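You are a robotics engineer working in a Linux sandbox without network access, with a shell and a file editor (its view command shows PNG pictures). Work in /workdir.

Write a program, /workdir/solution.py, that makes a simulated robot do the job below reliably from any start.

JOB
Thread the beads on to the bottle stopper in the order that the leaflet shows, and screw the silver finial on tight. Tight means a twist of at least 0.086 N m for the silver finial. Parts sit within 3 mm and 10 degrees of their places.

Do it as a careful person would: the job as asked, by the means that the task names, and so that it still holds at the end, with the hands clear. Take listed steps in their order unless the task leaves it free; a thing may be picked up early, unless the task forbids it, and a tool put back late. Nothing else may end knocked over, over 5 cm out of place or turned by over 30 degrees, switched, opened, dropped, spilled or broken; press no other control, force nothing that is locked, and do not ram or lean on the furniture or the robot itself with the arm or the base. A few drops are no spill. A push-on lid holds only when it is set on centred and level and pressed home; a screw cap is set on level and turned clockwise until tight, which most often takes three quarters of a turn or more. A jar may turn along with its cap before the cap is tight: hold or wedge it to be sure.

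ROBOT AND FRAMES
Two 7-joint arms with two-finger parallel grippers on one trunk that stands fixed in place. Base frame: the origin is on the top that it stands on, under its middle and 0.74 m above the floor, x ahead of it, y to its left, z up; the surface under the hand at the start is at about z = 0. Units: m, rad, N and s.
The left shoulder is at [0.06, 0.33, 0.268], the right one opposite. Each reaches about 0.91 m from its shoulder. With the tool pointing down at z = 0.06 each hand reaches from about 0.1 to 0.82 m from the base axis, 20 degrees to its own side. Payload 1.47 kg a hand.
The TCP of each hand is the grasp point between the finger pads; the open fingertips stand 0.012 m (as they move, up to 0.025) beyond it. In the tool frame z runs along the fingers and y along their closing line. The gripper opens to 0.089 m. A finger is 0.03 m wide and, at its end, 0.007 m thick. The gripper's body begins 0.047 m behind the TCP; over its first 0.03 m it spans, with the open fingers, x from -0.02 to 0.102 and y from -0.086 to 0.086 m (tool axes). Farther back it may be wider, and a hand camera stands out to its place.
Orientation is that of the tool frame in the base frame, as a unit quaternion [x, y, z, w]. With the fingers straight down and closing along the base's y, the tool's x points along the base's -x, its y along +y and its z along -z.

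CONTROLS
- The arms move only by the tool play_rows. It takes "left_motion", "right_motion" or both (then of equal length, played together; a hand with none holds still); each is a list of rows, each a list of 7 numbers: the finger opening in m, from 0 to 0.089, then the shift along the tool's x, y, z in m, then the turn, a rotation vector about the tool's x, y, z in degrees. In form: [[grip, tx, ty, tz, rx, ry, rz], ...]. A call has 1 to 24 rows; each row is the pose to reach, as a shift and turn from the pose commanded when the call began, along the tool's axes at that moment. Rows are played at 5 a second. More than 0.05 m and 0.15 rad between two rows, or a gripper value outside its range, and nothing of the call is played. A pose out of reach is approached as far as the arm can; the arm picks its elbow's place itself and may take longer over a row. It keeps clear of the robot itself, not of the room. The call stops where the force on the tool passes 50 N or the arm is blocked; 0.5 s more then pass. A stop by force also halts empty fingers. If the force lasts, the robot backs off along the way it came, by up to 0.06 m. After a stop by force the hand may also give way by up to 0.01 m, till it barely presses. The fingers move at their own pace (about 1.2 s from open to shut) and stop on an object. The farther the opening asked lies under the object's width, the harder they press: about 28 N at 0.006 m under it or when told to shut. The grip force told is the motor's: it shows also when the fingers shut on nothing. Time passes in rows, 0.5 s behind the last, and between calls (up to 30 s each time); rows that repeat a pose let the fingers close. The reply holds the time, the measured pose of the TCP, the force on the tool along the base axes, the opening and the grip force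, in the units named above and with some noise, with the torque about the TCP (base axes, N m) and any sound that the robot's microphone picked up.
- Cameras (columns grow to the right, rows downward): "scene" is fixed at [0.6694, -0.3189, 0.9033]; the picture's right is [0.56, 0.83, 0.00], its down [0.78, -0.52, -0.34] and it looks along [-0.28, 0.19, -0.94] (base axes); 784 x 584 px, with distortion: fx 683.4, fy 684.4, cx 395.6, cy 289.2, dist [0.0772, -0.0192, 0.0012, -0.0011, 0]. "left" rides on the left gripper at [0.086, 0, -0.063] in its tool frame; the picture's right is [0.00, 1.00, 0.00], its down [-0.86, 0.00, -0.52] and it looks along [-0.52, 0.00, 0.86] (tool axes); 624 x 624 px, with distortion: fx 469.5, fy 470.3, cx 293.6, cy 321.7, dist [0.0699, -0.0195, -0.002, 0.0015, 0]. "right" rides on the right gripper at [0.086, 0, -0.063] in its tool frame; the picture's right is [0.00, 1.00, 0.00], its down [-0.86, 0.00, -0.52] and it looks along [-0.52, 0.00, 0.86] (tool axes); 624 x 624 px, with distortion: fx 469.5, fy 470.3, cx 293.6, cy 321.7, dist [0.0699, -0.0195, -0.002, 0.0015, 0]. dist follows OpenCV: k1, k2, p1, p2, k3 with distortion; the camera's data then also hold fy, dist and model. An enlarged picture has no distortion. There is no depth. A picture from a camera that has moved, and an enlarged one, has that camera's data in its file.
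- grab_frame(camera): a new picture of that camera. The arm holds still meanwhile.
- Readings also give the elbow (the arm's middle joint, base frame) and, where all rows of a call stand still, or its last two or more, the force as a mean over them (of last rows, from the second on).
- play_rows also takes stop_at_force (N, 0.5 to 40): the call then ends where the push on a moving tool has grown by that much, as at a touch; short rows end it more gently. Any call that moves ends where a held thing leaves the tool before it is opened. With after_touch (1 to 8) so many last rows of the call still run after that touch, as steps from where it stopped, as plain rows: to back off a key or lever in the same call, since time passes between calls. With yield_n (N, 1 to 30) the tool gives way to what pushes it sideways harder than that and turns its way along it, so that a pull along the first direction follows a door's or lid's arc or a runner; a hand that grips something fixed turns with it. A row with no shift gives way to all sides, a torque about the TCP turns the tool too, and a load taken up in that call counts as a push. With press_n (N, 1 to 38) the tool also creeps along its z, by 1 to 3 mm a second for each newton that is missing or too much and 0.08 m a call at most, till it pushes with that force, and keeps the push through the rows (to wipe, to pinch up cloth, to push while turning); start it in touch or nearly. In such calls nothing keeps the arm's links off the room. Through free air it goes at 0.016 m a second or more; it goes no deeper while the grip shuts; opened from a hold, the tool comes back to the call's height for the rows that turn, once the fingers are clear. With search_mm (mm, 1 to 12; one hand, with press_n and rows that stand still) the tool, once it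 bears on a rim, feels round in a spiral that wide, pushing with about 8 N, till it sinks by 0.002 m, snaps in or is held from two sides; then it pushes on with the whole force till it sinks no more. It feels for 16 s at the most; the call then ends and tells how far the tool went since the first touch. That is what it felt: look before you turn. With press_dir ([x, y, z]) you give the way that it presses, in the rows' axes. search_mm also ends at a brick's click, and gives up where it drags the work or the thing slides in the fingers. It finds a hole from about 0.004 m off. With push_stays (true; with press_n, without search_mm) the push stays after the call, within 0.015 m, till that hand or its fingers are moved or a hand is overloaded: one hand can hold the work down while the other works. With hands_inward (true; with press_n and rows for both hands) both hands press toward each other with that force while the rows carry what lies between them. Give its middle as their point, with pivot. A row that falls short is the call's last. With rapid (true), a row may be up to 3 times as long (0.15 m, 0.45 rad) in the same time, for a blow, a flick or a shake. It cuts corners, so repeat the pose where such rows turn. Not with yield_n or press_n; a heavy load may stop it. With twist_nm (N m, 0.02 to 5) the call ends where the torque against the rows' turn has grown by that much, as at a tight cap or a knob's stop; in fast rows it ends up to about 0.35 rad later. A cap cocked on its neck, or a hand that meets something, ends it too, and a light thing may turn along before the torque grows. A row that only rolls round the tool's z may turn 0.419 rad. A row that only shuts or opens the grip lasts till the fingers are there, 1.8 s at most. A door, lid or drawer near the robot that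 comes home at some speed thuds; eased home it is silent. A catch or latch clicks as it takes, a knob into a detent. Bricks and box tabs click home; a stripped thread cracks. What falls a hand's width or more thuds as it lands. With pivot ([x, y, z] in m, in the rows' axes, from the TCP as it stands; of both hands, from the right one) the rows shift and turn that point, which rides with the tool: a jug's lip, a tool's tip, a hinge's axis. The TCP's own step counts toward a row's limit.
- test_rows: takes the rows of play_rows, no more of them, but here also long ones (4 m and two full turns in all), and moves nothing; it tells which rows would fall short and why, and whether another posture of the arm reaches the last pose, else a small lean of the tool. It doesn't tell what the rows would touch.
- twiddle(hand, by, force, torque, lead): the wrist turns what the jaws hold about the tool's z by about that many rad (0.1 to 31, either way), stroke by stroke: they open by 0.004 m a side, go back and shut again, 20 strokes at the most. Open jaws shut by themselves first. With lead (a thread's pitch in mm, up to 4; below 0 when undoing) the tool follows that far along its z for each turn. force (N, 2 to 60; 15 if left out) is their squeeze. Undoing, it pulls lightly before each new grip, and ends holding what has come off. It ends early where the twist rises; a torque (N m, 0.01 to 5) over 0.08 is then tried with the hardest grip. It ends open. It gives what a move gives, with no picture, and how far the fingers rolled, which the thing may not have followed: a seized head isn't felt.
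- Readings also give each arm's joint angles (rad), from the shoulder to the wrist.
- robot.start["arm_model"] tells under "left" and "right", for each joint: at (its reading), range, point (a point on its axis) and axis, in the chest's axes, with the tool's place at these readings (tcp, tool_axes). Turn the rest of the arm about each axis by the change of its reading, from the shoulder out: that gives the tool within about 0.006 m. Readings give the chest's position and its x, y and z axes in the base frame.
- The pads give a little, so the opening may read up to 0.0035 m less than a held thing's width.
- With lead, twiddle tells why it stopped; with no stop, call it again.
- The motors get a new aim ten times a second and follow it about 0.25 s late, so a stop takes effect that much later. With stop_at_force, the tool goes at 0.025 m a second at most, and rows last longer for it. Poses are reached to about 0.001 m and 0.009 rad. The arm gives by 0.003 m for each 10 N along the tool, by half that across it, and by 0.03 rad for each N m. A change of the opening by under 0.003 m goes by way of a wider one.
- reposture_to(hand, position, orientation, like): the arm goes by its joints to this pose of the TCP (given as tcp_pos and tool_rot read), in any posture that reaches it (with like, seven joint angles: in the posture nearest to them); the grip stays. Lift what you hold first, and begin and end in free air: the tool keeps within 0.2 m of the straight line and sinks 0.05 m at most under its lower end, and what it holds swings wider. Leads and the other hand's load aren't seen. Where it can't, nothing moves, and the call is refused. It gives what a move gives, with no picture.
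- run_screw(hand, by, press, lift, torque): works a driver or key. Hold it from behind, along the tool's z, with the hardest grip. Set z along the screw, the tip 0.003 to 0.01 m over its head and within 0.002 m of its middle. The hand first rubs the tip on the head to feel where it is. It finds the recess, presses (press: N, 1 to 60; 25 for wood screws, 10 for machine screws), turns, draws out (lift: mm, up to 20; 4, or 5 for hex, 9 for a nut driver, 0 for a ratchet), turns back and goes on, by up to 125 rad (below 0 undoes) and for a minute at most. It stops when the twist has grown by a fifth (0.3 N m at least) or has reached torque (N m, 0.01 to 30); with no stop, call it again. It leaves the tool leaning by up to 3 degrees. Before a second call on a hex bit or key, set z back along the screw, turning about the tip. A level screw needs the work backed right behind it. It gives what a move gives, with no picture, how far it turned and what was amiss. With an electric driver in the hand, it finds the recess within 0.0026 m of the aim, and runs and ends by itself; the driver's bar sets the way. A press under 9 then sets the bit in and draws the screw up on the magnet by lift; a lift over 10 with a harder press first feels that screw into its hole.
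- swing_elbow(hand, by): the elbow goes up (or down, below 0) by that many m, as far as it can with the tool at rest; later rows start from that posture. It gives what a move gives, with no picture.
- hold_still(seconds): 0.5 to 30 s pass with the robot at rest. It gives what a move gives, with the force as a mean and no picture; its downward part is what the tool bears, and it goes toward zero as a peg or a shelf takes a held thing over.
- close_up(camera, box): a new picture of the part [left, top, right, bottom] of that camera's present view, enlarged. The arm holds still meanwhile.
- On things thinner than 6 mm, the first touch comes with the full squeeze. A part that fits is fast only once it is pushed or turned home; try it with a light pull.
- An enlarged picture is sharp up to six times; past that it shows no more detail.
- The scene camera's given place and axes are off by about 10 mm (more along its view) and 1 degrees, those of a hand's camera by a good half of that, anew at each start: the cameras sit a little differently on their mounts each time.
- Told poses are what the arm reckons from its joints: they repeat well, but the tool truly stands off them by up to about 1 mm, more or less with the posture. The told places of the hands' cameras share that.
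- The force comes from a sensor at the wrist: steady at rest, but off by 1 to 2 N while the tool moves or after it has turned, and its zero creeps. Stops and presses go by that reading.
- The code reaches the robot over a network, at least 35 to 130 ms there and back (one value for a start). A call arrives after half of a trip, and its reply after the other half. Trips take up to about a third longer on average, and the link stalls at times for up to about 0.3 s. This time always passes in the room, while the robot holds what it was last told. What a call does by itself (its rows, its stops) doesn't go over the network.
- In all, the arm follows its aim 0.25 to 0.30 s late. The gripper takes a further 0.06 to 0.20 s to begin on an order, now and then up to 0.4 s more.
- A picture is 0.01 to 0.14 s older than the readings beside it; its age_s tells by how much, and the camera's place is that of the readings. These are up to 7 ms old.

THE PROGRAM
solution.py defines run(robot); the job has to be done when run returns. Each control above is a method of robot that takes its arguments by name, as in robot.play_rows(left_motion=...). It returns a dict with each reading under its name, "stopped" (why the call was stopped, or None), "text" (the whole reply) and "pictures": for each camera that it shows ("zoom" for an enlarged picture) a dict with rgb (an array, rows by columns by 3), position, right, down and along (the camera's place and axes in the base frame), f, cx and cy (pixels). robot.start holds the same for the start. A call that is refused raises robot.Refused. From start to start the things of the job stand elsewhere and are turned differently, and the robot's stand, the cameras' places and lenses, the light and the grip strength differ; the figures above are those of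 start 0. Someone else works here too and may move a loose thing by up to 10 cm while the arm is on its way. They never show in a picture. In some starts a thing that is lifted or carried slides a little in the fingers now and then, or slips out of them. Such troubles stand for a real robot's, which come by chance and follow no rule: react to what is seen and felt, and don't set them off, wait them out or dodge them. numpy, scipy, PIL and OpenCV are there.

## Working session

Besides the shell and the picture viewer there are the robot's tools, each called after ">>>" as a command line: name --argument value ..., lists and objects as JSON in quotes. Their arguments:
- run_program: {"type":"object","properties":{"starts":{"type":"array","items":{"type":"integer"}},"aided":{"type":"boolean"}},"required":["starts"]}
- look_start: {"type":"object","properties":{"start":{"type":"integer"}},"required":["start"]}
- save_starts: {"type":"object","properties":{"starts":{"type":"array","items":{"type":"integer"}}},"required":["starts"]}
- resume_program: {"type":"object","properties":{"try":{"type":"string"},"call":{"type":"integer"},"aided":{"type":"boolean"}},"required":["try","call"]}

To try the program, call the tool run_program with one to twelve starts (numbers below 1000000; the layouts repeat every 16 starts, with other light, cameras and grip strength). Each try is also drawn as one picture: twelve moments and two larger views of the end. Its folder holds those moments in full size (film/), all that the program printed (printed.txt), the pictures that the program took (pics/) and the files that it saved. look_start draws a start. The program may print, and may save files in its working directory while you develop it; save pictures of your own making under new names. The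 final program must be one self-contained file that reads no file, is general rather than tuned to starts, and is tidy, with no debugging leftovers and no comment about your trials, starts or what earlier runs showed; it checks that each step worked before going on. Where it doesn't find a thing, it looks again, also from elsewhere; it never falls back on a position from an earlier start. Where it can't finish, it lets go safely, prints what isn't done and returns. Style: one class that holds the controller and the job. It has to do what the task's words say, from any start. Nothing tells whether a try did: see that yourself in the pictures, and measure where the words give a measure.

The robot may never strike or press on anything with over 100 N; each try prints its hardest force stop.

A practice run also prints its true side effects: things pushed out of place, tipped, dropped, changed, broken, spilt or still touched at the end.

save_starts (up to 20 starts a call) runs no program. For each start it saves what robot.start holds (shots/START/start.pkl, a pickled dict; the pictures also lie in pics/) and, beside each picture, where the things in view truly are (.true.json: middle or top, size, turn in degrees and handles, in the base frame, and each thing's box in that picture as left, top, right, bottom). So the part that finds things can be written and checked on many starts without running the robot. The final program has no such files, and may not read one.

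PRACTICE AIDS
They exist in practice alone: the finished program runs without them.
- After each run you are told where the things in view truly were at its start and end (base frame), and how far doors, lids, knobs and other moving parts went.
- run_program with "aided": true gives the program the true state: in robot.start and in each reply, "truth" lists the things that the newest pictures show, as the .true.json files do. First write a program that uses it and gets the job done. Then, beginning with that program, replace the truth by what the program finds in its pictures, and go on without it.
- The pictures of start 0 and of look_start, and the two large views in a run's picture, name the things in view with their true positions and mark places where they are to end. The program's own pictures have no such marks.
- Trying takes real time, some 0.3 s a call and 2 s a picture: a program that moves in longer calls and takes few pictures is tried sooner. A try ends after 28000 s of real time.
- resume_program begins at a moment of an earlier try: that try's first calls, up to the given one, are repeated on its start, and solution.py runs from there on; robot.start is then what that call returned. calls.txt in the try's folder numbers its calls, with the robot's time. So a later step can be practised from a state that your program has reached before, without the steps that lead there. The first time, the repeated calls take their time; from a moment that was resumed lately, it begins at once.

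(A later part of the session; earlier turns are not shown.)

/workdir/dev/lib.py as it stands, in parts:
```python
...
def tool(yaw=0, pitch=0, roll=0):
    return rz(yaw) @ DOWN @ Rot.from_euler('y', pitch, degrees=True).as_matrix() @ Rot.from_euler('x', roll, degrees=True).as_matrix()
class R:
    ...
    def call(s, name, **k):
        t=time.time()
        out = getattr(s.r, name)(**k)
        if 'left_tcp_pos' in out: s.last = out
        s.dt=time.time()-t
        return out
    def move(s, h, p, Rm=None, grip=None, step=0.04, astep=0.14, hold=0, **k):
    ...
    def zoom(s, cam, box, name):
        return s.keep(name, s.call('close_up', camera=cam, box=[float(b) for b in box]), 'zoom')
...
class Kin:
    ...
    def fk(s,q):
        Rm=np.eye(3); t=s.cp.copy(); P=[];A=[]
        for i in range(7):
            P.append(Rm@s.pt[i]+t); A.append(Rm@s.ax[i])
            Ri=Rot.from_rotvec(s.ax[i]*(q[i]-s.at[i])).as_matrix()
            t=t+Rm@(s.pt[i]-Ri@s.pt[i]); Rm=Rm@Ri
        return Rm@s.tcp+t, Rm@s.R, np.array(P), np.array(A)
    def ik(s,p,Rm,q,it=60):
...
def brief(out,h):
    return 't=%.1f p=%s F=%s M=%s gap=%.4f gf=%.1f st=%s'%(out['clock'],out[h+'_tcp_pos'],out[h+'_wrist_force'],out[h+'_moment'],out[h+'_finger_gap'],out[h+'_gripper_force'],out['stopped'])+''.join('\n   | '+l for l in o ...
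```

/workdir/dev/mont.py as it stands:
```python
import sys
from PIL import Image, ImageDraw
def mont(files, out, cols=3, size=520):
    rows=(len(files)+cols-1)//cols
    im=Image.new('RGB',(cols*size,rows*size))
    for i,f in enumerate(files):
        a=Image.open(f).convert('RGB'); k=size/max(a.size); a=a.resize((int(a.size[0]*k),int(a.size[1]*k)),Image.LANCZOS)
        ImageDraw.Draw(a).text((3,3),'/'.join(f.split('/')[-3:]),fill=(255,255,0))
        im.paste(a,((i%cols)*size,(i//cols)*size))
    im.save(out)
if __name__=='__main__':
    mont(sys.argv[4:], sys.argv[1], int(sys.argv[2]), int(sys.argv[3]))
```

```bash
cd /workdir; grep -v "^   | stopped in\|^STOPPED\|^\[" runs/007_start3/printed.txt | cut -c1-170; python3 dev/mont.py pics/a.png 4 390 runs/007_start3/pics/*zoom.png
```

```text
===== gold left [0.505 0.041 0.013]
   err [-1.2 -0.1  1. ] [ 0.      0.1146 -0.1146]
   err [-0.2  0.  -0.3] [-0.     -0.4584  0.3438]
   err [ 0.1  0.  -0.2] [ 0.      0.2292 -0.1146]
t=21.2 p=[0.5043, 0.0413, 0.0347] F=[0.2, -0.1, -0.4] M=[0.01, 0.02, 0.0] gap=0.0448 gf=0.1 st=None
t=23.1 p=[0.5054, 0.0412, 0.0346] F=[0.2, -0.3, -0.2] M=[0.04, 0.03, 0.0] gap=0.0208 gf=14.2 st=None
t=24.9 p=[0.5049, 0.0415, 0.2303] F=[0.0, -0.2, -0.3] M=[0.02, 0.0, -0.01] gap=0.0208 gf=14.1 st=None
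   err [-0.2 -0.4  0.8] [-0.1146 -0.1146  0.3438]
   err [ 0.  -0.2 -0.5] [ 0.4584 -0.1146 -0.2292]
   err [-0.2 -0.1  0.2] [-0.1146  0.3438 -0.2292]
t=28.9 p=[0.3952, -0.0101, 0.1908] F=[0.3, -0.2, -0.4] M=[0.03, 0.04, 0.0] gap=0.0208 gf=14.5 st=None
t=32.0 p=[0.3954, -0.0101, 0.1703] F=[-0.1, 0.1, -0.2] M=[-0.02, -0.01, 0.0] gap=0.0208 gf=14.3 st=None
t=34.9 p=[0.3955, -0.0098, 0.1204] F=[-0.2, 0.0, 0.0] M=[0.01, -0.03, 0.01] gap=0.0208 gf=13.9 st=None
t=36.2 p=[0.3955, -0.0097, 0.1203] F=[-0.1, 0.0, 0.0] M=[0.01, -0.02, 0.0] gap=0.0400 gf=0.0 st=None
===== teal left [ 0.479 -0.02   0.019]
   err [ 0.1 -1.1  0.5] [ 0.      0.1146 -0.2292]
   err [-0.3  0.2 -0.2] [0.     0.1146 0.2292]
   err [-0.3  0.3 -0.2] [0.     0.1146 0.2292]
t=43.6 p=[0.4788, -0.0196, 0.0372] F=[0.2, 0.5, -0.2] M=[-0.09, 0.03, 0.0] gap=0.0451 gf=0.2 st=None
t=45.4 p=[0.4788, -0.0194, 0.0374] F=[0.2, 0.2, -0.2] M=[-0.03, 0.02, -0.01] gap=0.0257 gf=14.1 st=None
t=47.9 p=[0.4793, -0.0205, 0.2286] F=[0.0, 0.4, 0.0] M=[-0.07, 0.0, 0.0] gap=0.0257 gf=14.0 st=None
   err [-0.2 -0.4  0.2] [0.1146 0.3438 0.3438]
   err [ 0.1  0.1 -0.2] [ 0.2292 -0.3438 -0.3438]
t=51.7 p=[0.3949, -0.0099, 0.1932] F=[0.2, 0.3, -0.1] M=[-0.05, 0.03, 0.0] gap=0.0257 gf=14.0 st=None
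t=54.6 p=[0.3954, -0.01, 0.1736] F=[-0.2, 0.1, 0.0] M=[-0.02, 0.01, 0.0] gap=0.0257 gf=13.8 st=None
t=57.6 p=[0.3955, -0.01, 0.1195] F=[0.0, -0.2, -0.2] M=[0.02, 0.0, 0.01] gap=0.0257 gf=14.3 st=None
t=58.8 p=[0.3955, -0.0101, 0.1195] F=[0.2, 0.0, 0.2] M=[0.0, 0.03, 0.0] gap=0.0400 gf=0.0 st=None
===== white right [ 0.346 -0.136  0.019]
   err [-0.2 -0.2 -0.3] [ 0.1146 -0.3438 -0.    ]
   err [0.5 1.3 0. ] [ 0.2292  0.3438 -0.    ]
   err [-0.6  0.3  0.1] [-0.2292  0.3438 -0.    ]
t=72.1 p=[0.3457, -0.1365, 0.0381] F=[0.4, 0.0, -0.5] M=[0.01, 0.06, 0.01] gap=0.0451 gf=0.1 st=None
t=73.9 p=[0.3457, -0.1366, 0.0383] F=[0.1, 0.3, -0.2] M=[-0.03, 0.02, 0.01] gap=0.0232 gf=14.4 st=None
t=75.6 p=[0.3463, -0.1364, 0.2302] F=[0.1, -0.2, -0.4] M=[0.04, 0.01, 0.0] gap=0.0232 gf=14.4 st=None
   err [ 0.1  1.  -0.8] [ 0.1146 -0.1146  0.1146]
   err [-0.1 -0.4  1. ] [ 0.1146 -0.      0.1146]
   err [ 0.2 -0.1 -0.3] [ 0.1146 -0.1146  0.1146]
t=81.2 p=[0.3949, -0.0101, 0.1935] F=[-0.2, 0.0, -0.4] M=[0.01, -0.02, 0.0] gap=0.0232 gf=13.8 st=None
t=84.1 p=[0.3947, -0.0099, 0.1737] F=[0.6, 0.3, 0.2] M=[-0.05, 0.05, 0.0] gap=0.0232 gf=14.8 st=None
t=86.4 p=[0.3952, -0.0096, 0.1357] F=[-0.2, -0.2, -0.4] M=[0.03, -0.03, 0.0] gap=0.0232 gf=14.8 st=None
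t=87.7 p=[0.395, -0.0097, 0.1358] F=[-0.5, 0.1, -0.6] M=[-0.01, -0.07, 0.0] gap=0.0405 gf=0.1 st=None
===== pink right [ 0.424 -0.14   0.016]
   err [-0.2 -0.4 -0.1] [-0.     -0.2292  0.1146]
   err [-0.2 -0.4 -0.2] [0.     0.     0.1146]
   err [-0.1 -0.4 -0.1] [0.     0.     0.1146]
t=95.6 p=[0.4251, -0.1392, 0.0351] F=[0.0, -0.4, 0.4] M=[0.06, -0.01, 0.01] gap=0.0451 gf=0.1 st=None
t=96.8 p=[0.4246, -0.1387, 0.0352] F=[-1.2, 1.9, 0.0] M=[0.06, -0.06, 0.01] gap=0.0292 gf=17.7 st=None
t=98.5 p=[0.4236, -0.1403, 0.2298] F=[-0.5, -0.4, 0.2] M=[0.07, -0.07, 0.0] gap=0.0275 gf=18.9 st=None
   err [-1.5 -0.5 -0.4] [ 0.1146 -0.3438  0.4584]
   err [0.4 0.3 0.3] [ 0.1146  0.1146 -0.1146]
   err [0.4 0.5 0.3] [-0.4584  0.1146 -0.1146]
t=102.4 p=[0.396, -0.0095, 0.191] F=[-0.1, 0.1, -0.1] M=[-0.01, -0.02, 0.0] gap=0.0275 gf=18.6 st=None
t=105.5 p=[0.3952, -0.0101, 0.1709] F=[0.1, -0.1, 1.9] M=[0.04, 0.02, 0.01] gap=0.0275 gf=17.8 st=None
t=107.6 p=[0.396, -0.0103, 0.1546] F=[-0.4, -0.6, 2.6] M=[0.04, 0.01, 0.01] gap=0.0273 gf=14.3 st=None
t=108.8 p=[0.3954, -0.0102, 0.1529] F=[-0.3, 0.0, 0.1] M=[0.0, -0.04, 0.0] gap=0.0405 gf=0.1 st=None
===== gold left [0.556 0.094 0.005]
   err [1.  0.3 0.4] [ 0.3438 -0.     -0.1146]
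   err [ 0.  -0.5  0.1] [-0.2292  0.     -0.1146]
   err [0.1 0.3 0.4] [ 0.3438 -0.      0.4584]
t=122.7 p=[0.5556, 0.094, 0.0266] F=[0.1, 0.1, 0.1] M=[-0.01, 0.02, 0.01] gap=0.0448 gf=0.0 st=None
t=124.7 p=[0.5556, 0.0939, 0.0265] F=[0.0, 0.1, 0.0] M=[-0.03, 0.0, 0.0] gap=0.0208 gf=14.1 st=None
t=126.5 p=[0.5552, 0.0949, 0.2296] F=[0.2, -0.1, -0.2] M=[0.03, 0.04, -0.01] gap=0.0208 gf=15.0 st=None
   err [ 0.9 -0.6  0.6] [-0.     -0.2292 -0.1146]
   err [-0.1  0.8 -0.4] [0.1146 0.3438 0.4584]
   err [-0.1 -0.5 -0.6] [ 0.1146  0.3438 -0.    ]
t=130.8 p=[0.3945, -0.0105, 0.1899] F=[0.4, 0.2, -0.4] M=[-0.02, 0.06, 0.0] gap=0.0208 gf=13.6 st=None
t=133.7 p=[0.3948, -0.0099, 0.1702] F=[-0.2, -0.2, 0.2] M=[0.0, -0.02, 0.0] gap=0.0208 gf=13.9 st=None
t=134.6 p=[0.3944, -0.0101, 0.1694] F=[0.2, -0.2, -0.2] M=[-0.02, 0.04, 0.0] gap=0.0208 gf=13.9 st=None
t=135.8 p=[0.3943, -0.01, 0.1693] F=[0.0, 0.0, 0.2] M=[0.0, 0.0, -0.01] gap=0.0400 gf=0.0 st=None
===== silver left [0.469 0.255 0.013]
   err [0.1 0.1 0.7] [-0.     -0.1146 -0.4584]
   err [ 0.1  0.2 -0.1] [0.     0.     0.1146]
t=143.3 p=[0.4692, 0.2547, 0.0313] F=[0.2, 0.3, 0.0] M=[-0.03, 0.04, 0.01] gap=0.0451 gf=0.1 st=None
t=145.1 p=[0.469, 0.2547, 0.0311] F=[0.4, 0.3, -0.2] M=[-0.04, 0.06, 0.0] gap=0.0248 gf=14.4 st=None
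t=146.8 p=[0.4686, 0.2549, 0.2303] F=[-0.1, 0.2, -0.7] M=[-0.02, -0.02, 0.0] gap=0.0248 gf=13.7 st=None
   err [ 0.2  0.3 -0.5] [ 0.      0.2292 -0.1146]
   err [0.3 0.1 0. ] [ 0.      0.2292 -0.2292]
   err [-0.7  0.1 -0.1] [-0.     -0.3438  0.3438]
t=151.8 p=[0.3943, -0.0099, 0.1955] F=[0.1, 0.2, -0.6] M=[-0.03, 0.02, 0.0] gap=0.0248 gf=13.9 st=None
t=153.8 p=[0.3957, -0.0104, 0.1892] F=[0.1, 0.1, 0.0] M=[0.01, 0.05, 0.0] gap=0.0248 gf=13.9 st=stopped in row 6 (left hand): the force on the tool changed by as much as 
t=175.4 p=[0.396, -0.0101, 0.1863] F=[0.1, -0.6, 0.2] M=[0.08, 0.01, 0.0] gap=0.0000 gf=19.5 st=the grip shut on nothing
   | heard: thud
   | fingers rolled: 3.491
   | strokes: 2
   | stopped: the grip shut on nothing
```

View /workdir/pics/a.png

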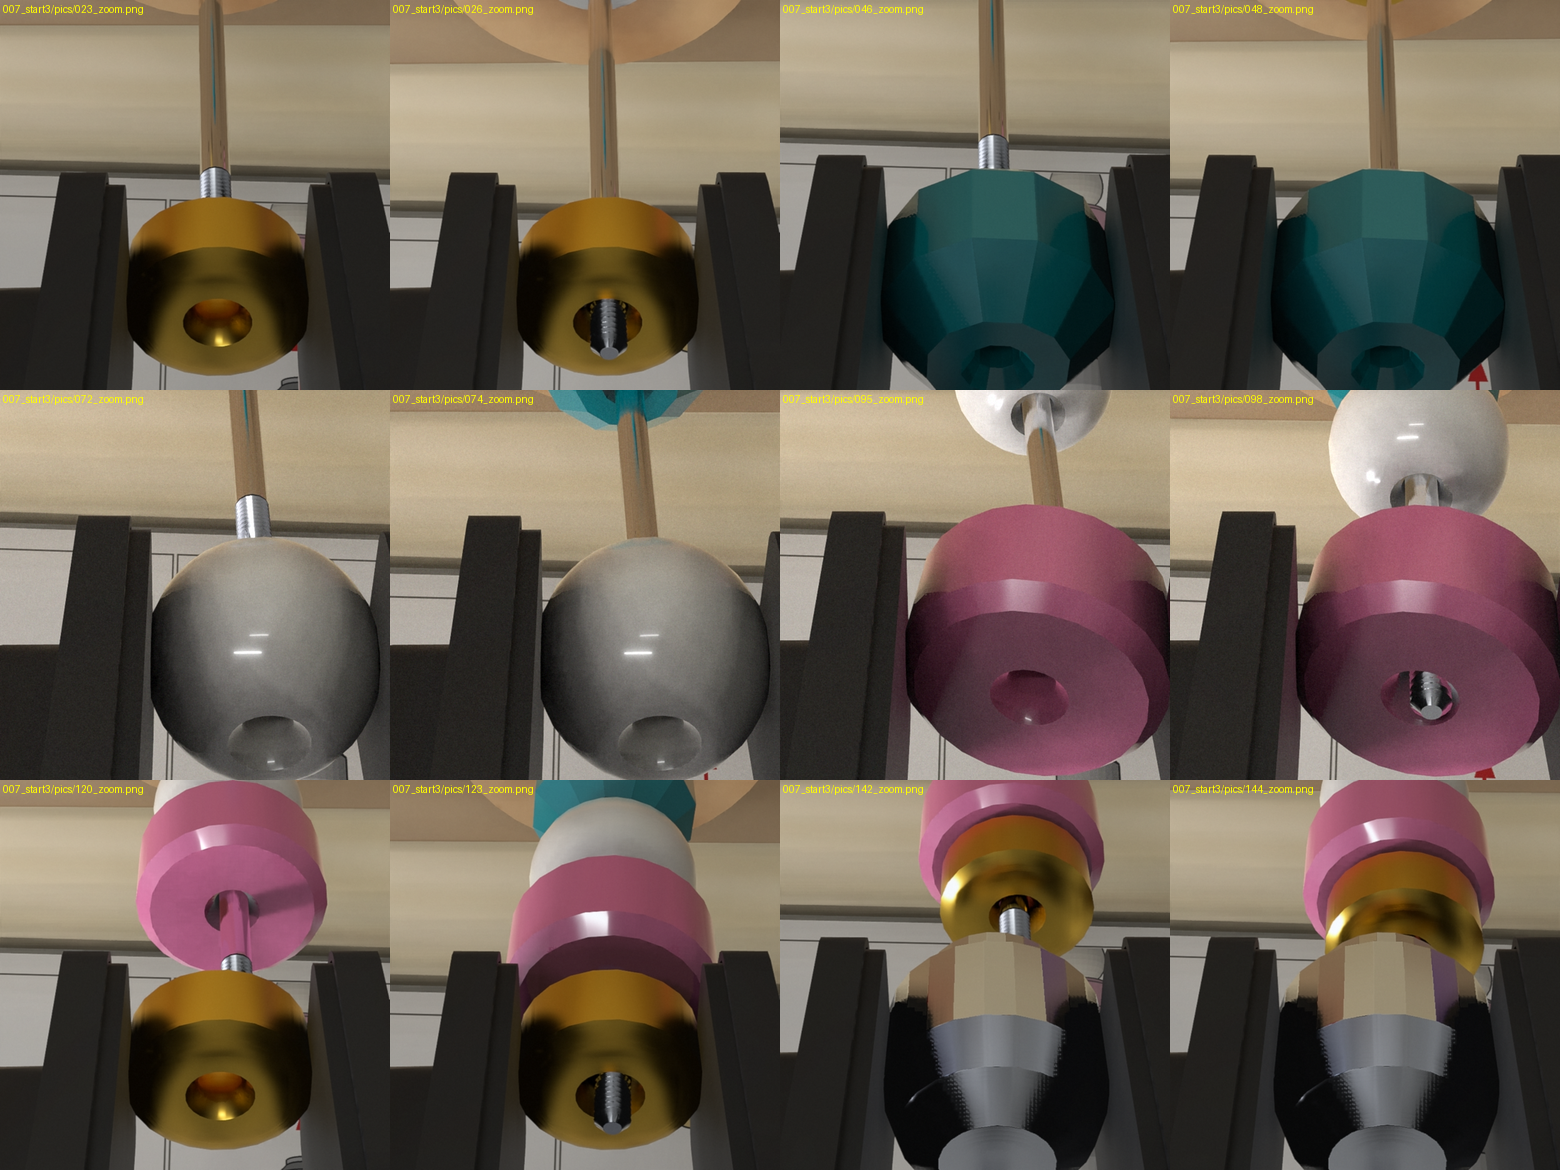

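```bash
cd /workdir; tail -22 runs/007_start3/calls.txt; cat > dev/e4.py <<'EOF'
def run(robot):
    r = R(robot); h='left'
    r.grip[h]=0.019
    def row(d,n=1,hold=0,**k):
        rows=[[r.grip[h],*(np.array(d,float)*(i+1)/n),0,0,0] for i in range(n)]
        rows+= [rows[-1]]*hold
        out=r.call('play_rows',left_motion=[[float(x) for x in q] for q in rows],**k)
        print(d,n,hold,brief(out,h),out[h+'_tool_rot'],out[h+'_joint angles'])
        return out
    print(brief(robot.start,h))
    for i in range(4): row([0,0,0])
    for i in range(2): print('hold',brief(r.call('hold_still',seconds=1.0),h))
    for i in range(5): row([0.0003,0,0])
    for i in range(5): row([-0.0003,0,0],hold=3)
    for i in range(3): row([0,0.001,0])
    for i in range(3): row([0,-0.001,0])
    for i in range(3): 
        row([0,0,-0.02],4); print('hold',brief(r.call('hold_still',seconds=1.0),h)); row([0,0,0.02],4); print('hold',brief(r.call('hold_still',seconds=1.0),h))
    Rm=tool(180)
    out=r.move(h,[0.3938,-0.0128,0.1955],Rm); print(brief(out,h))
    def st():
        print([(t['name'][:3],t['centre'],t['yaw'],t['tilt']) for t in r.call('grab_frame',camera=h)['truth'] if t['name'][:3] in('sil','bot','gol')])
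    out=row([0,0,0.012],12,stop_at_force=4); st()
    for k in range(3):
        rows=[[r.grip[h],0,0,0,0,0,10.0*(i+1)] for i in range(6)]
        out=r.call('play_rows',left_motion=rows,press_n=4,twist_nm=0.1); print(brief(out,h)); st()
EOF
cat dev/lib.py dev/e4.py > solution.py
```

```text
104 135.8 s play_rows
105 136.9 s play_rows
106 137.0 s grab_frame
107 139.1 s play_rows
108 140.7 s play_rows
109 141.6 s play_rows
110 141.7 s grab_frame
111 143.3 s play_rows
112 145.1 s play_rows
113 146.8 s play_rows
114 148.8 s play_rows
115 150.1 s play_rows
116 150.9 s play_rows
117 151.8 s play_rows
118 151.9 s grab_frame
119 152.0 s close_up
120 153.8 s play_rows
121 153.9 s close_up
122 175.4 s twiddle
123 175.6 s grab_frame
124 176.6 s play_rows
125 176.7 s grab_frame
```

>>> resume_program --try "runs/007_start3" --call 119 --aided true

```text
start 3: the program ran to its end; ended at 205 s after 43 calls; force stops 0; side effects: stopper finial is still touched; picture: runs/008_start3/film.png
truly, at the start (base frame, m): gold spacer bead middle [0.505, 0.041, 0.013], turned 174.0 degrees; teal faceted bead middle [0.479, -0.02, 0.019], turned 12.0 degrees; white pearl bead middle [0.346, -0.136, 0.019], turned -156.0 degrees; pink drum bead middle [0.424, -0.14, 0.016], turned 53.0 degrees; gold spacer bead middle [0.556, 0.094, 0.005], turned 40.0 degrees; silver finial middle [0.469, 0.255, 0.013], turned -84.0 degrees; purple faceted bead middle [0.475, -0.155, 0.019], turned 90.0 degrees; bottle stopper middle [0.395, -0.01, 0.085], turned 90.0 degrees; stopper leaflet middle [0.171, 0.045, 0.133], turned 88.0 degrees; red pearl bead middle [0.475, 0.135, 0.019], turned 90.0 degrees; bead board middle [0.425, -0.01, 0.029], turned 90.0 degrees
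truly, at the end (base frame, m): gold spacer bead middle [0.394, -0.013, 0.077], turned 168.0 degrees; teal faceted bead middle [0.394, -0.013, 0.093], turned 8.0 degrees; white pearl bead middle [0.394, -0.013, 0.115], turned -158.0 degrees; pink drum bead middle [0.394, -0.013, 0.133], turned 57.0 degrees; gold spacer bead middle [0.394, -0.014, 0.145], turned 46.0 degrees; silver finial middle [0.394, -0.013, 0.167], turned 99.0 degrees; bottle stopper middle [0.394, -0.013, 0.085], turned 88.0 degrees; bead board middle [0.423, -0.013, 0.029], turned 90.0 degrees; purple faceted bead middle [0.472, -0.158, 0.019], turned 90.0 degrees; red pearl bead middle [0.474, 0.132, 0.019], turned 90.0 degrees; stopper leaflet middle [0.171, 0.045, 0.133], turned 88.0 degrees
, -0.01, 0.1945] F=[0.4, 0.0, -0.8] M=[-0.01, 0.05, 0.0] gap=0.0248 gf=13.9 st=None [1.0, -0.003, -0.003, 0.0] [0.543, 0.063, 0.255, 2.068, -0.014, 1.018, 0.799]
hold t=188.3 p=[0.3943, -0.01, 0.1949] F=[0.3, 0.2, -1.0] M=[-0.04, 0.05, 0.0] gap=0.0248 gf=13.9 st=None
[0, 0, -0.02] 4 0 t=189.8 p=[0.3943, -0.0096, 0.2152] F=[0.5, -0.1, -0.8] M=[0.01, 0.08, 0.0] gap=0.0248 gf=13.8 st=None [1.0, -0.003, -0.003, 0.0] [0.541, 0.04, 0.255, 2.033, -0.007, 1.073, 0.794]
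hold t=191.4 p=[0.3943, -0.0097, 0.215] F=[0.3, 0.0, -0.8] M=[0.0, 0.04, 0.0] gap=0.0248 gf=13.9 st=None
[0, 0, 0.02] 4 0 t=192.8 p=[0.3943, -0.0097, 0.1946] F=[0.2, 0.0, -0.5] M=[0.0, 0.03, 0.0] gap=0.0248 gf=14.5 st=None [1.0, -0.003, -0.003, -0.001] [0.541, 0.063, 0.257, 2.066, -0.014, 1.018, 0.799]
hold t=194.4 p=[0.3945, -0.0098, 0.1951] F=[0.4, 0.2, -0.7] M=[-0.03, 0.05, -0.01] gap=0.0248 gf=13.8 st=None
t=195.3 p=[0.3943, -0.0131, 0.1961] F=[0.3, 0.2, -0.5] M=[-0.02, 0.04, -0.01] gap=0.0248 gf=13.9 st=None
[0, 0, 0.012] 12 0 t=198.6 p=[0.394, -0.0131, 0.1853] F=[-0.3, 0.2, 0.2] M=[0.0, -0.02, 0.0] gap=0.0248 gf=14.1 st=stopped in row 12 (left hand): the force on the tool changed by as much as was asked; the commanded pose now lies on the row's line, as far along as the tool got
   | stopped in row 12 (left hand): the force on the tool changed by as much as was asked; the commanded pose now lies on the row's line, as far along as the tool got [1.0, 0.002, 0.002, 0.0] [0.546, 0.077, 0.26, 2.082, -0.026, 0.984, 0.824]
[('gol', [0.394, -0.013, 0.077], 170.0, 0), ('gol', [0.394, -0.013, 0.145], 48.0, 0), ('sil', [0.395, -0.013, 0.167], -83.0, 0), ('bot', [0.394, -0.013, 0.085], 90.0, 0)]
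t=200.6 p=[0.3944, -0.0135, 0.1851] F=[-0.5, 0.8, 4.4] M=[0.05, -0.06, -0.01] gap=0.0248 gf=14.1 st=None
[('gol', [0.394, -0.013, 0.077], 168.0, 1), ('gol', [0.394, -0.014, 0.145], 46.0, 1), ('sil', [0.395, -0.014, 0.167], -142.0, 1), ('bot', [0.394, -0.013, 0.085], 88.0, 1)]
t=202.5 p=[0.394, -0.0133, 0.1847] F=[0.1, 0.3, 2.7] M=[0.01, -0.06, -0.04] gap=0.0248 gf=14.3 st=None
[('gol', [0.394, -0.013, 0.077], 168.0, 1), ('gol', [0.394, -0.014, 0.145], 46.0, 1), ('sil', [0.394, -0.014, 0.167], 158.0, 1), ('bot', [0.394, -0.013, 0.085], 88.0, 1)]
t=204.5 p=[0.3945, -0.0133, 0.1847] F=[0.3, 0.8, 4.0] M=[-0.02, -0.09, -0.1] gap=0.0248 gf=14.1 st=None
[('gol', [0.394, -0.013, 0.077], 168.0, 0), ('gol', [0.394, -0.014, 0.145], 46.0, 0), ('sil', [0.394, -0.013, 0.167], 99.0, 0), ('bot', [0.394, -0.013, 0.085], 88.0, 0)]
```

```bash
cd /workdir; cut -c1-210 runs/008_start3/printed.txt | head -40
```

```text
t=152.0 p=[0.3943, -0.0098, 0.1955] F=[0.1, 0.3, -0.6] M=[-0.04, 0.01, 0.0] gap=0.0248 gf=13.8 st=None
   | 3.48 times; it has an f, cx and cy of its own
[0, 0, 0] 1 0 t=152.8 p=[0.3943, -0.0098, 0.1955] F=[0.0, 0.2, -0.5] M=[-0.04, 0.01, 0.0] gap=0.0248 gf=14.4 st=None [1.0, -0.003, -0.003, 0.0] [0.546, 0.061, 0.251, 2.066, -0.014, 1.019, 0.798]
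[0, 0, 0] 1 0 t=153.7 p=[0.3943, -0.0098, 0.1955] F=[-0.1, 0.1, -0.6] M=[-0.01, -0.01, 0.0] gap=0.0248 gf=14.0 st=None [1.0, -0.003, -0.003, 0.0] [0.546, 0.061, 0.251, 2.066, -0.014, 1.019, 0.798]
[0, 0, 0] 1 0 t=154.5 p=[0.3943, -0.0098, 0.1955] F=[0.0, 0.3, -0.8] M=[-0.03, -0.01, 0.01] gap=0.0248 gf=13.7 st=None [1.0, -0.003, -0.003, 0.0] [0.546, 0.061, 0.251, 2.066, -0.014, 1.019, 0.798]
[0, 0, 0] 1 0 t=155.4 p=[0.3943, -0.0098, 0.1955] F=[0.0, 0.2, -0.6] M=[-0.02, -0.01, 0.0] gap=0.0248 gf=13.8 st=None [1.0, -0.003, -0.003, 0.0] [0.546, 0.061, 0.251, 2.066, -0.014, 1.019, 0.798]
hold t=157.0 p=[0.3943, -0.0098, 0.1955] F=[0.1, 0.2, -0.6] M=[-0.03, 0.01, 0.0] gap=0.0248 gf=14.2 st=None
hold t=158.6 p=[0.3943, -0.0098, 0.1955] F=[-0.1, 0.2, -0.6] M=[-0.04, -0.01, 0.0] gap=0.0248 gf=14.3 st=None
[0.0003, 0, 0] 1 0 t=159.4 p=[0.3952, -0.0098, 0.1964] F=[-0.1, 0.2, -0.7] M=[-0.03, -0.02, -0.01] gap=0.0248 gf=13.8 st=None [1.0, -0.003, -0.003, 0.0] [0.545, 0.063, 0.25, 2.063, -0.014, 1.023, 0.798]
[0.0003, 0, 0] 1 0 t=160.2 p=[0.3951, -0.0098, 0.1963] F=[0.1, 0.2, -0.8] M=[-0.03, 0.01, 0.01] gap=0.0248 gf=13.6 st=None [1.0, -0.003, -0.003, 0.0] [0.545, 0.063, 0.25, 2.063, -0.014, 1.023, 0.798]
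[0.0003, 0, 0] 1 0 t=161.1 p=[0.3951, -0.0098, 0.1963] F=[0.1, 0.1, -0.8] M=[-0.02, 0.02, 0.0] gap=0.0248 gf=14.5 st=None [1.0, -0.003, -0.003, 0.0] [0.545, 0.063, 0.25, 2.063, -0.014, 1.023, 0.798]
[0.0003, 0, 0] 1 0 t=162.1 p=[0.3963, -0.0101, 0.1959] F=[0.3, 0.2, -0.5] M=[-0.03, 0.05, 0.0] gap=0.0248 gf=15.0 st=None [1.0, -0.003, -0.003, 0.0] [0.545, 0.065, 0.25, 2.061, -0.014, 1.021, 0.796]
[0.0003, 0, 0] 1 0 t=162.9 p=[0.3962, -0.01, 0.1958] F=[0.2, 0.1, -0.8] M=[-0.01, 0.03, -0.01] gap=0.0248 gf=14.1 st=None [1.0, -0.003, -0.003, 0.0] [0.545, 0.065, 0.25, 2.061, -0.014, 1.021, 0.796]
[-0.0003, 0, 0] 1 3 t=164.4 p=[0.3962, -0.0101, 0.1958] F=[0.1, 0.3, -0.7] M=[-0.05, 0.02, 0.0] gap=0.0248 gf=14.2 st=None [1.0, -0.003, -0.003, 0.0] [0.545, 0.065, 0.25, 2.061, -0.014, 1.021, 0.796]
[-0.0003, 0, 0] 1 3 t=165.8 p=[0.3962, -0.01, 0.1958] F=[0.2, 0.3, -0.9] M=[-0.04, 0.03, 0.0] gap=0.0248 gf=13.7 st=None [1.0, -0.003, -0.003, 0.0] [0.545, 0.065, 0.25, 2.061, -0.014, 1.021, 0.796]
[-0.0003, 0, 0] 1 3 t=167.3 p=[0.3953, -0.0101, 0.1956] F=[0.2, 0.3, -0.7] M=[-0.04, 0.04, 0.0] gap=0.0248 gf=14.5 st=None [1.0, -0.003, -0.003, 0.0] [0.545, 0.063, 0.25, 2.065, -0.014, 1.021, 0.798]
[-0.0003, 0, 0] 1 3 t=168.7 p=[0.3953, -0.0101, 0.1956] F=[0.3, 0.3, -0.5] M=[-0.04, 0.04, 0.0] gap=0.0248 gf=14.4 st=None [1.0, -0.003, -0.003, 0.0] [0.545, 0.063, 0.25, 2.065, -0.014, 1.019, 0.798]
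[-0.0003, 0, 0] 1 3 t=170.1 p=[0.3952, -0.0101, 0.1956] F=[0.1, 0.4, -0.4] M=[-0.05, 0.02, 0.0] gap=0.0248 gf=14.1 st=None [1.0, -0.003, -0.003, 0.0] [0.545, 0.063, 0.25, 2.065, -0.014, 1.021, 0.798]
[0, 0.001, 0] 1 0 t=171.0 p=[0.395, -0.0111, 0.1956] F=[0.2, 0.0, -0.9] M=[0.0, 0.02, 0.0] gap=0.0248 gf=13.9 st=None [1.0, -0.003, -0.003, 0.0] [0.546, 0.066, 0.251, 2.061, -0.016, 1.019, 0.799]
[0, 0.001, 0] 1 0 t=172.0 p=[0.3949, -0.0122, 0.1964] F=[0.2, 0.3, -0.9] M=[-0.05, 0.04, 0.0] gap=0.0248 gf=14.2 st=None [1.0, -0.003, -0.003, 0.0] [0.548, 0.066, 0.251, 2.058, -0.016, 1.023, 0.801]
[0, 0.001, 0] 1 0 t=172.8 p=[0.3949, -0.0132, 0.1961] F=[0.1, 0.1, -0.9] M=[-0.01, 0.02, -0.01] gap=0.0248 gf=14.2 st=None [1.0, -0.003, -0.003, 0.0] [0.548, 0.07, 0.253, 2.056, -0.016, 1.023, 0.803]
[0, -0.001, 0] 1 0 t=173.7 p=[0.3951, -0.0119, 0.1959] F=[0.1, 0.2, -0.9] M=[-0.03, 0.02, 0.0] gap=0.0248 gf=13.4 st=None [1.0, -0.003, -0.003, 0.0] [0.546, 0.068, 0.251, 2.059, -0.016, 1.021, 0.801]
[0, -0.001, 0] 1 0 t=174.5 p=[0.3949, -0.0106, 0.1958] F=[0.2, 0.0, -0.6] M=[0.0, 0.02, 0.0] gap=0.0248 gf=13.6 st=None [1.0, -0.003, -0.003, 0.0] [0.546, 0.065, 0.251, 2.063, -0.014, 1.021, 0.799]
[0, -0.001, 0] 1 0 t=175.4 p=[0.3949, -0.0097, 0.1955] F=[0.0, 0.1, -0.7] M=[-0.01, 0.01, 0.0] gap=0.0248 gf=14.2 st=None [1.0, -0.003, -0.003, 0.0] [0.545, 0.063, 0.251, 2.065, -0.014, 1.019, 0.798]
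[0, 0, -0.02] 4 0 t=177.6 p=[0.395, -0.0104, 0.2151] F=[0.4, 0.0, -1.2] M=[0.01, 0.06, 0.0] gap=0.0248 gf=14.3 st=None [1.0, -0.003, -0.003, 0.0] [0.545, 0.044, 0.251, 2.028, -0.009, 1.073, 0.794]
hold t=179.2 p=[0.395, -0.0104, 0.2152] F=[0.4, 0.0, -0.9] M=[0.0, 0.07, 0.0] gap=0.0248 gf=14.0 st=None
[0, 0, 0.02] 4 0 t=180.6 p=[0.3948, -0.0097, 0.1947] F=[0.0, 0.2, -0.9] M=[-0.02, -0.01, 0.0] gap=0.0248 gf=14.1 st=None [1.0, -0.003, -0.003, -0.001] [0.543, 0.063, 0.253, 2.066, -0.014, 1.019, 0.798]
hold t=182.2 p=[0.395, -0.0098, 0.1951] F=[-0.1, 0.2, -0.7] M=[-0.02, -0.02, -0.01] gap=0.0248 gf=14.2 st=None
[0, 0, -0.02] 4 0 t=183.7 p=[0.3948, -0.01, 0.215] F=[0.2, 0.3, -0.7] M=[-0.05, 0.04, 0.0] gap=0.0248 gf=14.2 st=None [1.0, -0.003, -0.003, 0.0] [0.541, 0.042, 0.253, 2.032, -0.007, 1.073, 0.794]
hold t=185.3 p=[0.3947, -0.01, 0.2148] F=[0.1, 0.3, -0.8] M=[-0.04, 0.02, 0.0] gap=0.0248 gf=13.6 st=None
[0, 0, 0.02] 4 0 t=186.7 p=[0.3942, -0.01, 0.1945] F=[0.4, 0.0, -0.8] M=[-0.01, 0.05, 0.0] gap=0.0248 gf=13.9 st=None [1.0, -0.003, -0.003, 0.0] [0.543, 0.063, 0.255, 2.068, -0.014, 1.018, 0.799]
hold t=188.3 p=[0.3943, -0.01, 0.1949] F=[0.3, 0.2, -1.0] M=[-0.04, 0.05, 0.0] gap=0.0248 gf=13.9 st=None
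[0, 0, -0.02] 4 0 t=189.8 p=[0.3943, -0.0096, 0.2152] F=[0.5, -0.1, -0.8] M=[0.01, 0.08, 0.0] gap=0.0248 gf=13.8 st=None [1.0, -0.003, -0.003, 0.0] [0.541, 0.04, 0.255, 2.033, -0.007, 1.073, 0.794]
hold t=191.4 p=[0.3943, -0.0097, 0.215] F=[0.3, 0.0, -0.8] M=[0.0, 0.04, 0.0] gap=0.0248 gf=13.9 st=None
[0, 0, 0.02] 4 0 t=192.8 p=[0.3943, -0.0097, 0.1946] F=[0.2, 0.0, -0.5] M=[0.0, 0.03, 0.0] gap=0.0248 gf=14.5 st=None [1.0, -0.003, -0.003, -0.001] [0.541, 0.063, 0.257, 2.066, -0.014, 1.018, 0.799]
hold t=194.4 p=[0.3945, -0.0098, 0.1951] F=[0.4, 0.2, -0.7] M=[-0.03, 0.05, -0.01] gap=0.0248 gf=13.8 st=None
t=195.3 p=[0.3943, -0.0131, 0.1961] F=[0.3, 0.2, -0.5] M=[-0.02, 0.04, -0.01] gap=0.0248 gf=13.9 st=None
[0, 0, 0.012] 12 0 t=198.6 p=[0.394, -0.0131, 0.1853] F=[-0.3, 0.2, 0.2] M=[0.0, -0.02, 0.0] gap=0.0248 gf=14.1 st=stopped in row 12 (left hand): the force on the tool changed by as much as was asked; the comma
   | stopped in row 12 (left hand): the force on the tool changed by as much as was asked; the commanded pose now lies on the row's line, as far along as the tool got [1.0, 0.002, 0.002, 0.0] [0.546, 0.077, 0.2
[('gol', [0.394, -0.013, 0.077], 170.0, 0), ('gol', [0.394, -0.013, 0.145], 48.0, 0), ('sil', [0.395, -0.013, 0.167], -83.0, 0), ('bot', [0.394, -0.013, 0.085], 90.0, 0)]
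```

```bash
cd /workdir; tail -12 runs/008_start3/calls.txt; cat > dev/e5.py <<'EOF'
def run(robot):
    r = R(robot); h='left'
    r.grip[h]=0.019
    def st():
        print([(t['name'][:3],t['centre'],t['yaw'],t['tilt']) for t in r.call('grab_frame',camera=h)['truth'] if t['name'][:3] in('sil','bot','gol','bea')])
    st()
    for k in range(7):
        out=r.call('twiddle',hand=h,by=7.0,force=15,torque=0.12,lead=0.7); print(brief(out,h), out[h+'_joint angles'], r.dt); st()
        r.zoom(h,[200,330,400,530],'z%d'%k)
EOF
cat dev/lib.py dev/e5.py > solution.py
```

```text
151 191.4 s hold_still
152 192.8 s play_rows
153 194.4 s hold_still
154 195.3 s play_rows
155 198.6 s play_rows
156 198.7 s grab_frame
157 200.6 s play_rows
158 200.7 s grab_frame
159 202.5 s play_rows
160 202.6 s grab_frame
161 204.5 s play_rows
162 204.6 s grab_frame
```

>>> resume_program --try "runs/008_start3" --call 162 --aided true

```text
start 3: the program ran to its end; ended at 428 s after 22 calls; force stops 0; side effects: none; picture: runs/009_start3/film.png
truly, at the start (base frame, m): gold spacer bead middle [0.505, 0.041, 0.013], turned 174.0 degrees; teal faceted bead middle [0.479, -0.02, 0.019], turned 12.0 degrees; white pearl bead middle [0.346, -0.136, 0.019], turned -156.0 degrees; pink drum bead middle [0.424, -0.14, 0.016], turned 53.0 degrees; gold spacer bead middle [0.556, 0.094, 0.005], turned 40.0 degrees; silver finial middle [0.469, 0.255, 0.013], turned -84.0 degrees; purple faceted bead middle [0.475, -0.155, 0.019], turned 90.0 degrees; bottle stopper middle [0.395, -0.01, 0.085], turned 90.0 degrees; stopper leaflet middle [0.171, 0.045, 0.133], turned 88.0 degrees; red pearl bead middle [0.475, 0.135, 0.019], turned 90.0 degrees; bead board middle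 [0.425, -0.01, 0.029], turned 90.0 degrees
truly, at the end (base frame, m): gold spacer bead middle [0.394, -0.013, 0.077], turned 12.0 degrees; teal faceted bead middle [0.393, -0.013, 0.093], turned -148.0 degrees; white pearl bead middle [0.393, -0.013, 0.114], turned 45.0 degrees; pink drum bead middle [0.393, -0.013, 0.132], turned -99.0 degrees; gold spacer bead middle [0.393, -0.013, 0.145], turned -110.0 degrees; silver finial middle [0.393, -0.013, 0.163], turned 175.0 degrees; bottle stopper middle [0.393, -0.013, 0.085], turned -68.0 degrees; bead board middle [0.423, -0.013, 0.029], turned 90.0 degrees; purple faceted bead middle [0.472, -0.158, 0.019], turned 90.0 degrees; red pearl bead middle [0.474, 0.132, 0.019], turned 90.0 degrees; stopper leaflet middle [0.171, 0.045, 0.133], turned 88.0 degrees
 gf=0.0 st=None
   | fingers rolled: 6.999
   | strokes: 4 [0.419, 0.087, 0.393, 2.073, -0.049, 0.99, -0.613] 54.271459102630615
[('gol', [0.394, -0.013, 0.077], -5.0, 0), ('gol', [0.394, -0.012, 0.145], -127.0, 0), ('sil', [0.394, -0.012, 0.166], 19.0, 0), ('bot', [0.394, -0.012, 0.085], -85.0, 0), ('bea', [0.423, -0.013, 0.029], 90.0, 0)]
t=301.6 p=[0.3934, -0.0129, 0.1844] F=[0.0, 0.0, -0.5] M=[0.01, -0.03, -0.06] gap=0.0375 gf=0.0 st=None
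   | fingers rolled: 6.999
   | strokes: 4 [0.375, 0.08, 0.44, 2.086, -0.058, 0.983, -1.33] 57.78572225570679
[('gol', [0.393, -0.012, 0.077], -95.0, 0), ('gol', [0.393, -0.012, 0.145], 143.0, 0), ('sil', [0.393, -0.012, 0.165], -22.0, 0), ('bot', [0.393, -0.012, 0.085], -176.0, 0), ('bea', [0.423, -0.013, 0.029], 90.0, 0)]
t=331.1 p=[0.3933, -0.014, 0.1845] F=[-0.4, 0.1, -0.7] M=[0.02, -0.11, -0.1] gap=0.0375 gf=0.1 st=None
   | fingers rolled: 6.999
   | strokes: 3 [0.34, 0.08, 0.476, 2.087, -0.063, 0.976, -2.04] 55.876484870910645
[('gol', [0.394, -0.012, 0.077], 79.0, 0), ('gol', [0.393, -0.012, 0.145], -43.0, 0), ('sil', [0.393, -0.012, 0.165], -62.0, 0), ('bot', [0.393, -0.012, 0.085], -1.0, 0), ('bea', [0.423, -0.013, 0.029], 90.0, 0)]
t=368.6 p=[0.3934, -0.0134, 0.1842] F=[-0.4, 0.2, 0.0] M=[-0.03, -0.05, -0.01] gap=0.0375 gf=0.1 st=None
   | fingers rolled: 6.999
   | strokes: 4 [0.429, 0.077, 0.389, 2.089, -0.068, 0.977, 0.382] 72.52541637420654
[('gol', [0.394, -0.013, 0.077], -36.0, 0), ('gol', [0.394, -0.012, 0.145], -157.0, 0), ('sil', [0.394, -0.012, 0.164], -103.0, 0), ('bot', [0.394, -0.012, 0.085], -116.0, 0), ('bea', [0.423, -0.013, 0.029], 90.0, 0)]
t=398.2 p=[0.393, -0.0136, 0.184] F=[-0.3, 0.1, -0.4] M=[-0.01, -0.06, -0.01] gap=0.0375 gf=0.1 st=None
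   | fingers rolled: 6.999
   | strokes: 4 [0.396, 0.073, 0.429, 2.098, -0.084, 0.965, -0.325] 50.102622747421265
[('gol', [0.393, -0.012, 0.077], -166.0, 0), ('gol', [0.394, -0.012, 0.145], 73.0, 0), ('sil', [0.393, -0.012, 0.164], -145.0, 0), ('bot', [0.393, -0.012, 0.085], 114.0, 0), ('bea', [0.423, -0.013, 0.029], 90.0, 0)]
t=427.5 p=[0.3912, -0.0143, 0.185] F=[-0.1, 0.3, -0.3] M=[-0.03, -0.04, -0.05] gap=0.0375 gf=0.1 st=None
   | fingers rolled: 6.999
   | strokes: 4 [0.37, 0.065, 0.463, 2.105, -0.098, 0.96, -1.026] 46.75384998321533
[('gol', [0.394, -0.013, 0.077], 12.0, 0), ('gol', [0.393, -0.013, 0.145], -110.0, 0), ('sil', [0.393, -0.013, 0.163], 175.0, 0), ('bot', [0.393, -0.013, 0.085], -68.0, 0), ('bea', [0.423, -0.013, 0.029], 90.0, 0)]
```

```bash
cd /workdir; d=$(ls -d runs/* | tail -1); echo $d; cut -c1-260 $d/printed.txt
```

```text
runs/009_start3
[('gol', [0.394, -0.013, 0.077], 168.0, 0), ('gol', [0.394, -0.014, 0.145], 46.0, 0), ('sil', [0.394, -0.013, 0.167], 99.0, 0), ('bot', [0.394, -0.013, 0.085], 88.0, 0), ('bea', [0.423, -0.013, 0.029], 90.0, 0)]
t=242.6 p=[0.3941, -0.0137, 0.1844] F=[0.2, 0.2, 0.0] M=[-0.02, 0.03, -0.01] gap=0.0375 gf=0.1 st=None
   | fingers rolled: 6.999
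   | strokes: 4 [0.468, 0.086, 0.344, 2.073, -0.047, 0.991, 0.11] 61.55917692184448
[('gol', [0.394, -0.012, 0.077], 63.0, 0), ('gol', [0.394, -0.012, 0.145], -59.0, 0), ('sil', [0.394, -0.012, 0.166], 60.0, 0), ('bot', [0.394, -0.012, 0.085], -17.0, 0), ('bea', [0.423, -0.013, 0.029], 90.0, 0)]
t=271.8 p=[0.3945, -0.0139, 0.1842] F=[-0.1, -0.2, -0.2] M=[0.03, -0.03, -0.03] gap=0.0375 gf=0.0 st=None
   | fingers rolled: 6.999
   | strokes: 4 [0.419, 0.087, 0.393, 2.073, -0.049, 0.99, -0.613] 54.271459102630615
[('gol', [0.394, -0.013, 0.077], -5.0, 0), ('gol', [0.394, -0.012, 0.145], -127.0, 0), ('sil', [0.394, -0.012, 0.166], 19.0, 0), ('bot', [0.394, -0.012, 0.085], -85.0, 0), ('bea', [0.423, -0.013, 0.029], 90.0, 0)]
t=301.6 p=[0.3934, -0.0129, 0.1844] F=[0.0, 0.0, -0.5] M=[0.01, -0.03, -0.06] gap=0.0375 gf=0.0 st=None
   | fingers rolled: 6.999
   | strokes: 4 [0.375, 0.08, 0.44, 2.086, -0.058, 0.983, -1.33] 57.78572225570679
[('gol', [0.393, -0.012, 0.077], -95.0, 0), ('gol', [0.393, -0.012, 0.145], 143.0, 0), ('sil', [0.393, -0.012, 0.165], -22.0, 0), ('bot', [0.393, -0.012, 0.085], -176.0, 0), ('bea', [0.423, -0.013, 0.029], 90.0, 0)]
t=331.1 p=[0.3933, -0.014, 0.1845] F=[-0.4, 0.1, -0.7] M=[0.02, -0.11, -0.1] gap=0.0375 gf=0.1 st=None
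   | fingers rolled: 6.999
   | strokes: 3 [0.34, 0.08, 0.476, 2.087, -0.063, 0.976, -2.04] 55.876484870910645
[('gol', [0.394, -0.012, 0.077], 79.0, 0), ('gol', [0.393, -0.012, 0.145], -43.0, 0), ('sil', [0.393, -0.012, 0.165], -62.0, 0), ('bot', [0.393, -0.012, 0.085], -1.0, 0), ('bea', [0.423, -0.013, 0.029], 90.0, 0)]
t=368.6 p=[0.3934, -0.0134, 0.1842] F=[-0.4, 0.2, 0.0] M=[-0.03, -0.05, -0.01] gap=0.0375 gf=0.1 st=None
   | fingers rolled: 6.999
   | strokes: 4 [0.429, 0.077, 0.389, 2.089, -0.068, 0.977, 0.382] 72.52541637420654
[('gol', [0.394, -0.013, 0.077], -36.0, 0), ('gol', [0.394, -0.012, 0.145], -157.0, 0), ('sil', [0.394, -0.012, 0.164], -103.0, 0), ('bot', [0.394, -0.012, 0.085], -116.0, 0), ('bea', [0.423, -0.013, 0.029], 90.0, 0)]
t=398.2 p=[0.393, -0.0136, 0.184] F=[-0.3, 0.1, -0.4] M=[-0.01, -0.06, -0.01] gap=0.0375 gf=0.1 st=None
   | fingers rolled: 6.999
   | strokes: 4 [0.396, 0.073, 0.429, 2.098, -0.084, 0.965, -0.325] 50.102622747421265
[('gol', [0.393, -0.012, 0.077], -166.0, 0), ('gol', [0.394, -0.012, 0.145], 73.0, 0), ('sil', [0.393, -0.012, 0.164], -145.0, 0), ('bot', [0.393, -0.012, 0.085], 114.0, 0), ('bea', [0.423, -0.013, 0.029], 90.0, 0)]
t=427.5 p=[0.3912, -0.0143, 0.185] F=[-0.1, 0.3, -0.3] M=[-0.03, -0.04, -0.05] gap=0.0375 gf=0.1 st=None
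   | fingers rolled: 6.999
   | strokes: 4 [0.37, 0.065, 0.463, 2.105, -0.098, 0.96, -1.026] 46.75384998321533
[('gol', [0.394, -0.013, 0.077], 12.0, 0), ('gol', [0.393, -0.013, 0.145], -110.0, 0), ('sil', [0.393, -0.013, 0.163], 175.0, 0), ('bot', [0.393, -0.013, 0.085], -68.0, 0), ('bea', [0.423, -0.013, 0.029], 90.0, 0)]
```

```bash
cd /workdir; cat > dev/k1.py <<'EOF'
exec(open('dev/lib.py').read())
st=pickle.load(open('shots/3/start.pkl','rb'))
for h,sg in (('right',-1),('left',1)):
    K=Kin(st,h)
    for y in (-0.06,0.09):
      for az in (0,20,40):
        q=np.array([-0.147,-0.578,-0.178,2.264,-0.101,1.447,-0.284])
        q,e=K.ik(np.array([0.42,sg*0.25,0.28]),tool(180),q)
        yaw=sg*(90+az)
        for a in np.linspace(sg*180,yaw,10): q,e=K.ik(np.array([0.42,sg*0.25,0.28]),tool(a),q)
        for a in np.linspace(0,90,12):
            Rm=tool(yaw,a); q,e=K.ik(np.array([0.42,sg*0.25,0.28])*(1-a/90)+a/90*np.array([0.395,y+sg*0.06,0.2]),Rm,q)
        q1=q.copy();e1=e
        for z in np.linspace(0.2,0.076,5): q,e=K.ik(np.array([0.395,y+sg*0.018,z]),Rm,q)
        P=K.fk(q)[2]
        print(h,y,az,'z',Rm[:,2],'x',Rm[:,0],'q',q,'e %.4f %.4f'%(e1,e),'elbow',P[3],'wrist',P[5])
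EOF
python3 dev/k1.py
```

```text
right -0.06 0 z [-0.  1. -0.] x [-0.  0.  1.] q [ 0.5096  0.6634 -0.4778  2.4323  1.7271  1.8411 -2.9997] e 0.0001 0.0000 elbow [ 0.2615 -0.245   0.4704] wrist [ 0.3843 -0.3248  0.1512]
right -0.06 20 z [ 0.342   0.9397 -0.    ] x [0. 0. 1.] q [ 1.0132  0.7466 -0.7805  2.7193  2.3186  2.0448 -2.9167] e 0.0000 0.0000 elbow [ 0.2113 -0.1573  0.4579] wrist [ 0.2947 -0.3042  0.1501]
right -0.06 40 z [ 0.6428  0.766  -0.    ] x [0. 0. 1.] q [ 1.7168 -2.0246 -2.5303  2.8162 -0.7875 -0.6778 -1.8646] e 0.0000 0.0007 elbow [ 0.1256 -0.5674  0.1011] wrist [ 0.1807 -0.2206  0.0979]
right 0.09 0 z [-0.  1. -0.] x [-0.  0.  1.] q [ 0.6931  0.6519 -0.2388  2.3264  2.0899  1.6097 -2.9168] e 0.0001 0.0000 elbow [ 0.236  -0.1999  0.4702] wrist [ 0.3781 -0.1748  0.1501]
right 0.09 20 z [ 0.342   0.9397 -0.    ] x [0. 0. 1.] q [ 0.9937  0.5927 -0.3387  2.5317  2.6384  1.6232 -2.957 ] e 0.0000 0.0000 elbow [ 0.1864 -0.1678  0.4836] wrist [ 0.2975 -0.1552  0.1507]
right 0.09 40 z [ 0.6428  0.766  -0.    ] x [0. 0. 1.] q [ 3.0543 -1.5827 -2.2722  2.3615 -0.5631 -1.5416 -1.109 ] e 0.0000 0.0001 elbow [ 0.3551 -0.3154  0.2308] wrist [ 0.1843 -0.0734  0.0421]
left -0.06 0 z [-0. -1. -0.] x [-0. -0.  1.] q [ 0.6679  0.6437 -0.289   2.3662  2.0277  1.6607 -2.9307] e 0.0001 0.0000 elbow [0.2391 0.208  0.4724] wrist [0.3791 0.2047 0.1504]
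left -0.06 20 z [ 0.342  -0.9397 -0.    ] x [ 0. -0.  1.] q [ 1.0152  0.5974 -0.4287  2.5882  2.5863  1.6977 -2.9419] e 0.0000 0.0000 elbow [0.1865 0.1681 0.4836] wrist [0.2965 0.1847 0.1505]
left -0.06 40 z [ 0.6428 -0.766  -0.    ] x [ 0. -0.  1.] q [ 2.8665 -1.676  -2.2615  2.4568 -0.6661 -1.4596 -1.2436] e 0.0000 0.0000 elbow [0.3482 0.3694 0.2041] wrist [0.1813 0.1007 0.0515]
left 0.09 0 z [-0. -1. -0.] x [-0. -0.  1.] q [ 0.4573  0.6787 -0.516   2.4247  1.6481  1.8792 -3.018 ] e 0.0001 0.0000 elbow [0.2685 0.2565 0.4676] wrist [0.3856 0.3547 0.1515]
left 0.09 20 z [ 0.342  -0.9397 -0.    ] x [ 0. -0.  1.] q [ 0.9351  0.781  -0.8215  2.7171  2.2086  2.1056 -2.9496] e 0.0000 0.0000 elbow [0.2286 0.1665 0.4511] wrist [0.297  0.3349 0.1507]
left 0.09 40 z [ 0.6428 -0.766  -0.    ] x [ 0. -0.  1.] q [ 1.3554 -2.0246 -2.5667  2.9096 -0.4222 -0.4384 -2.2387] e 0.0000 0.0047 elbow [0.0358 0.5746 0.1001] wrist [0.1904 0.2601 0.1221]
```

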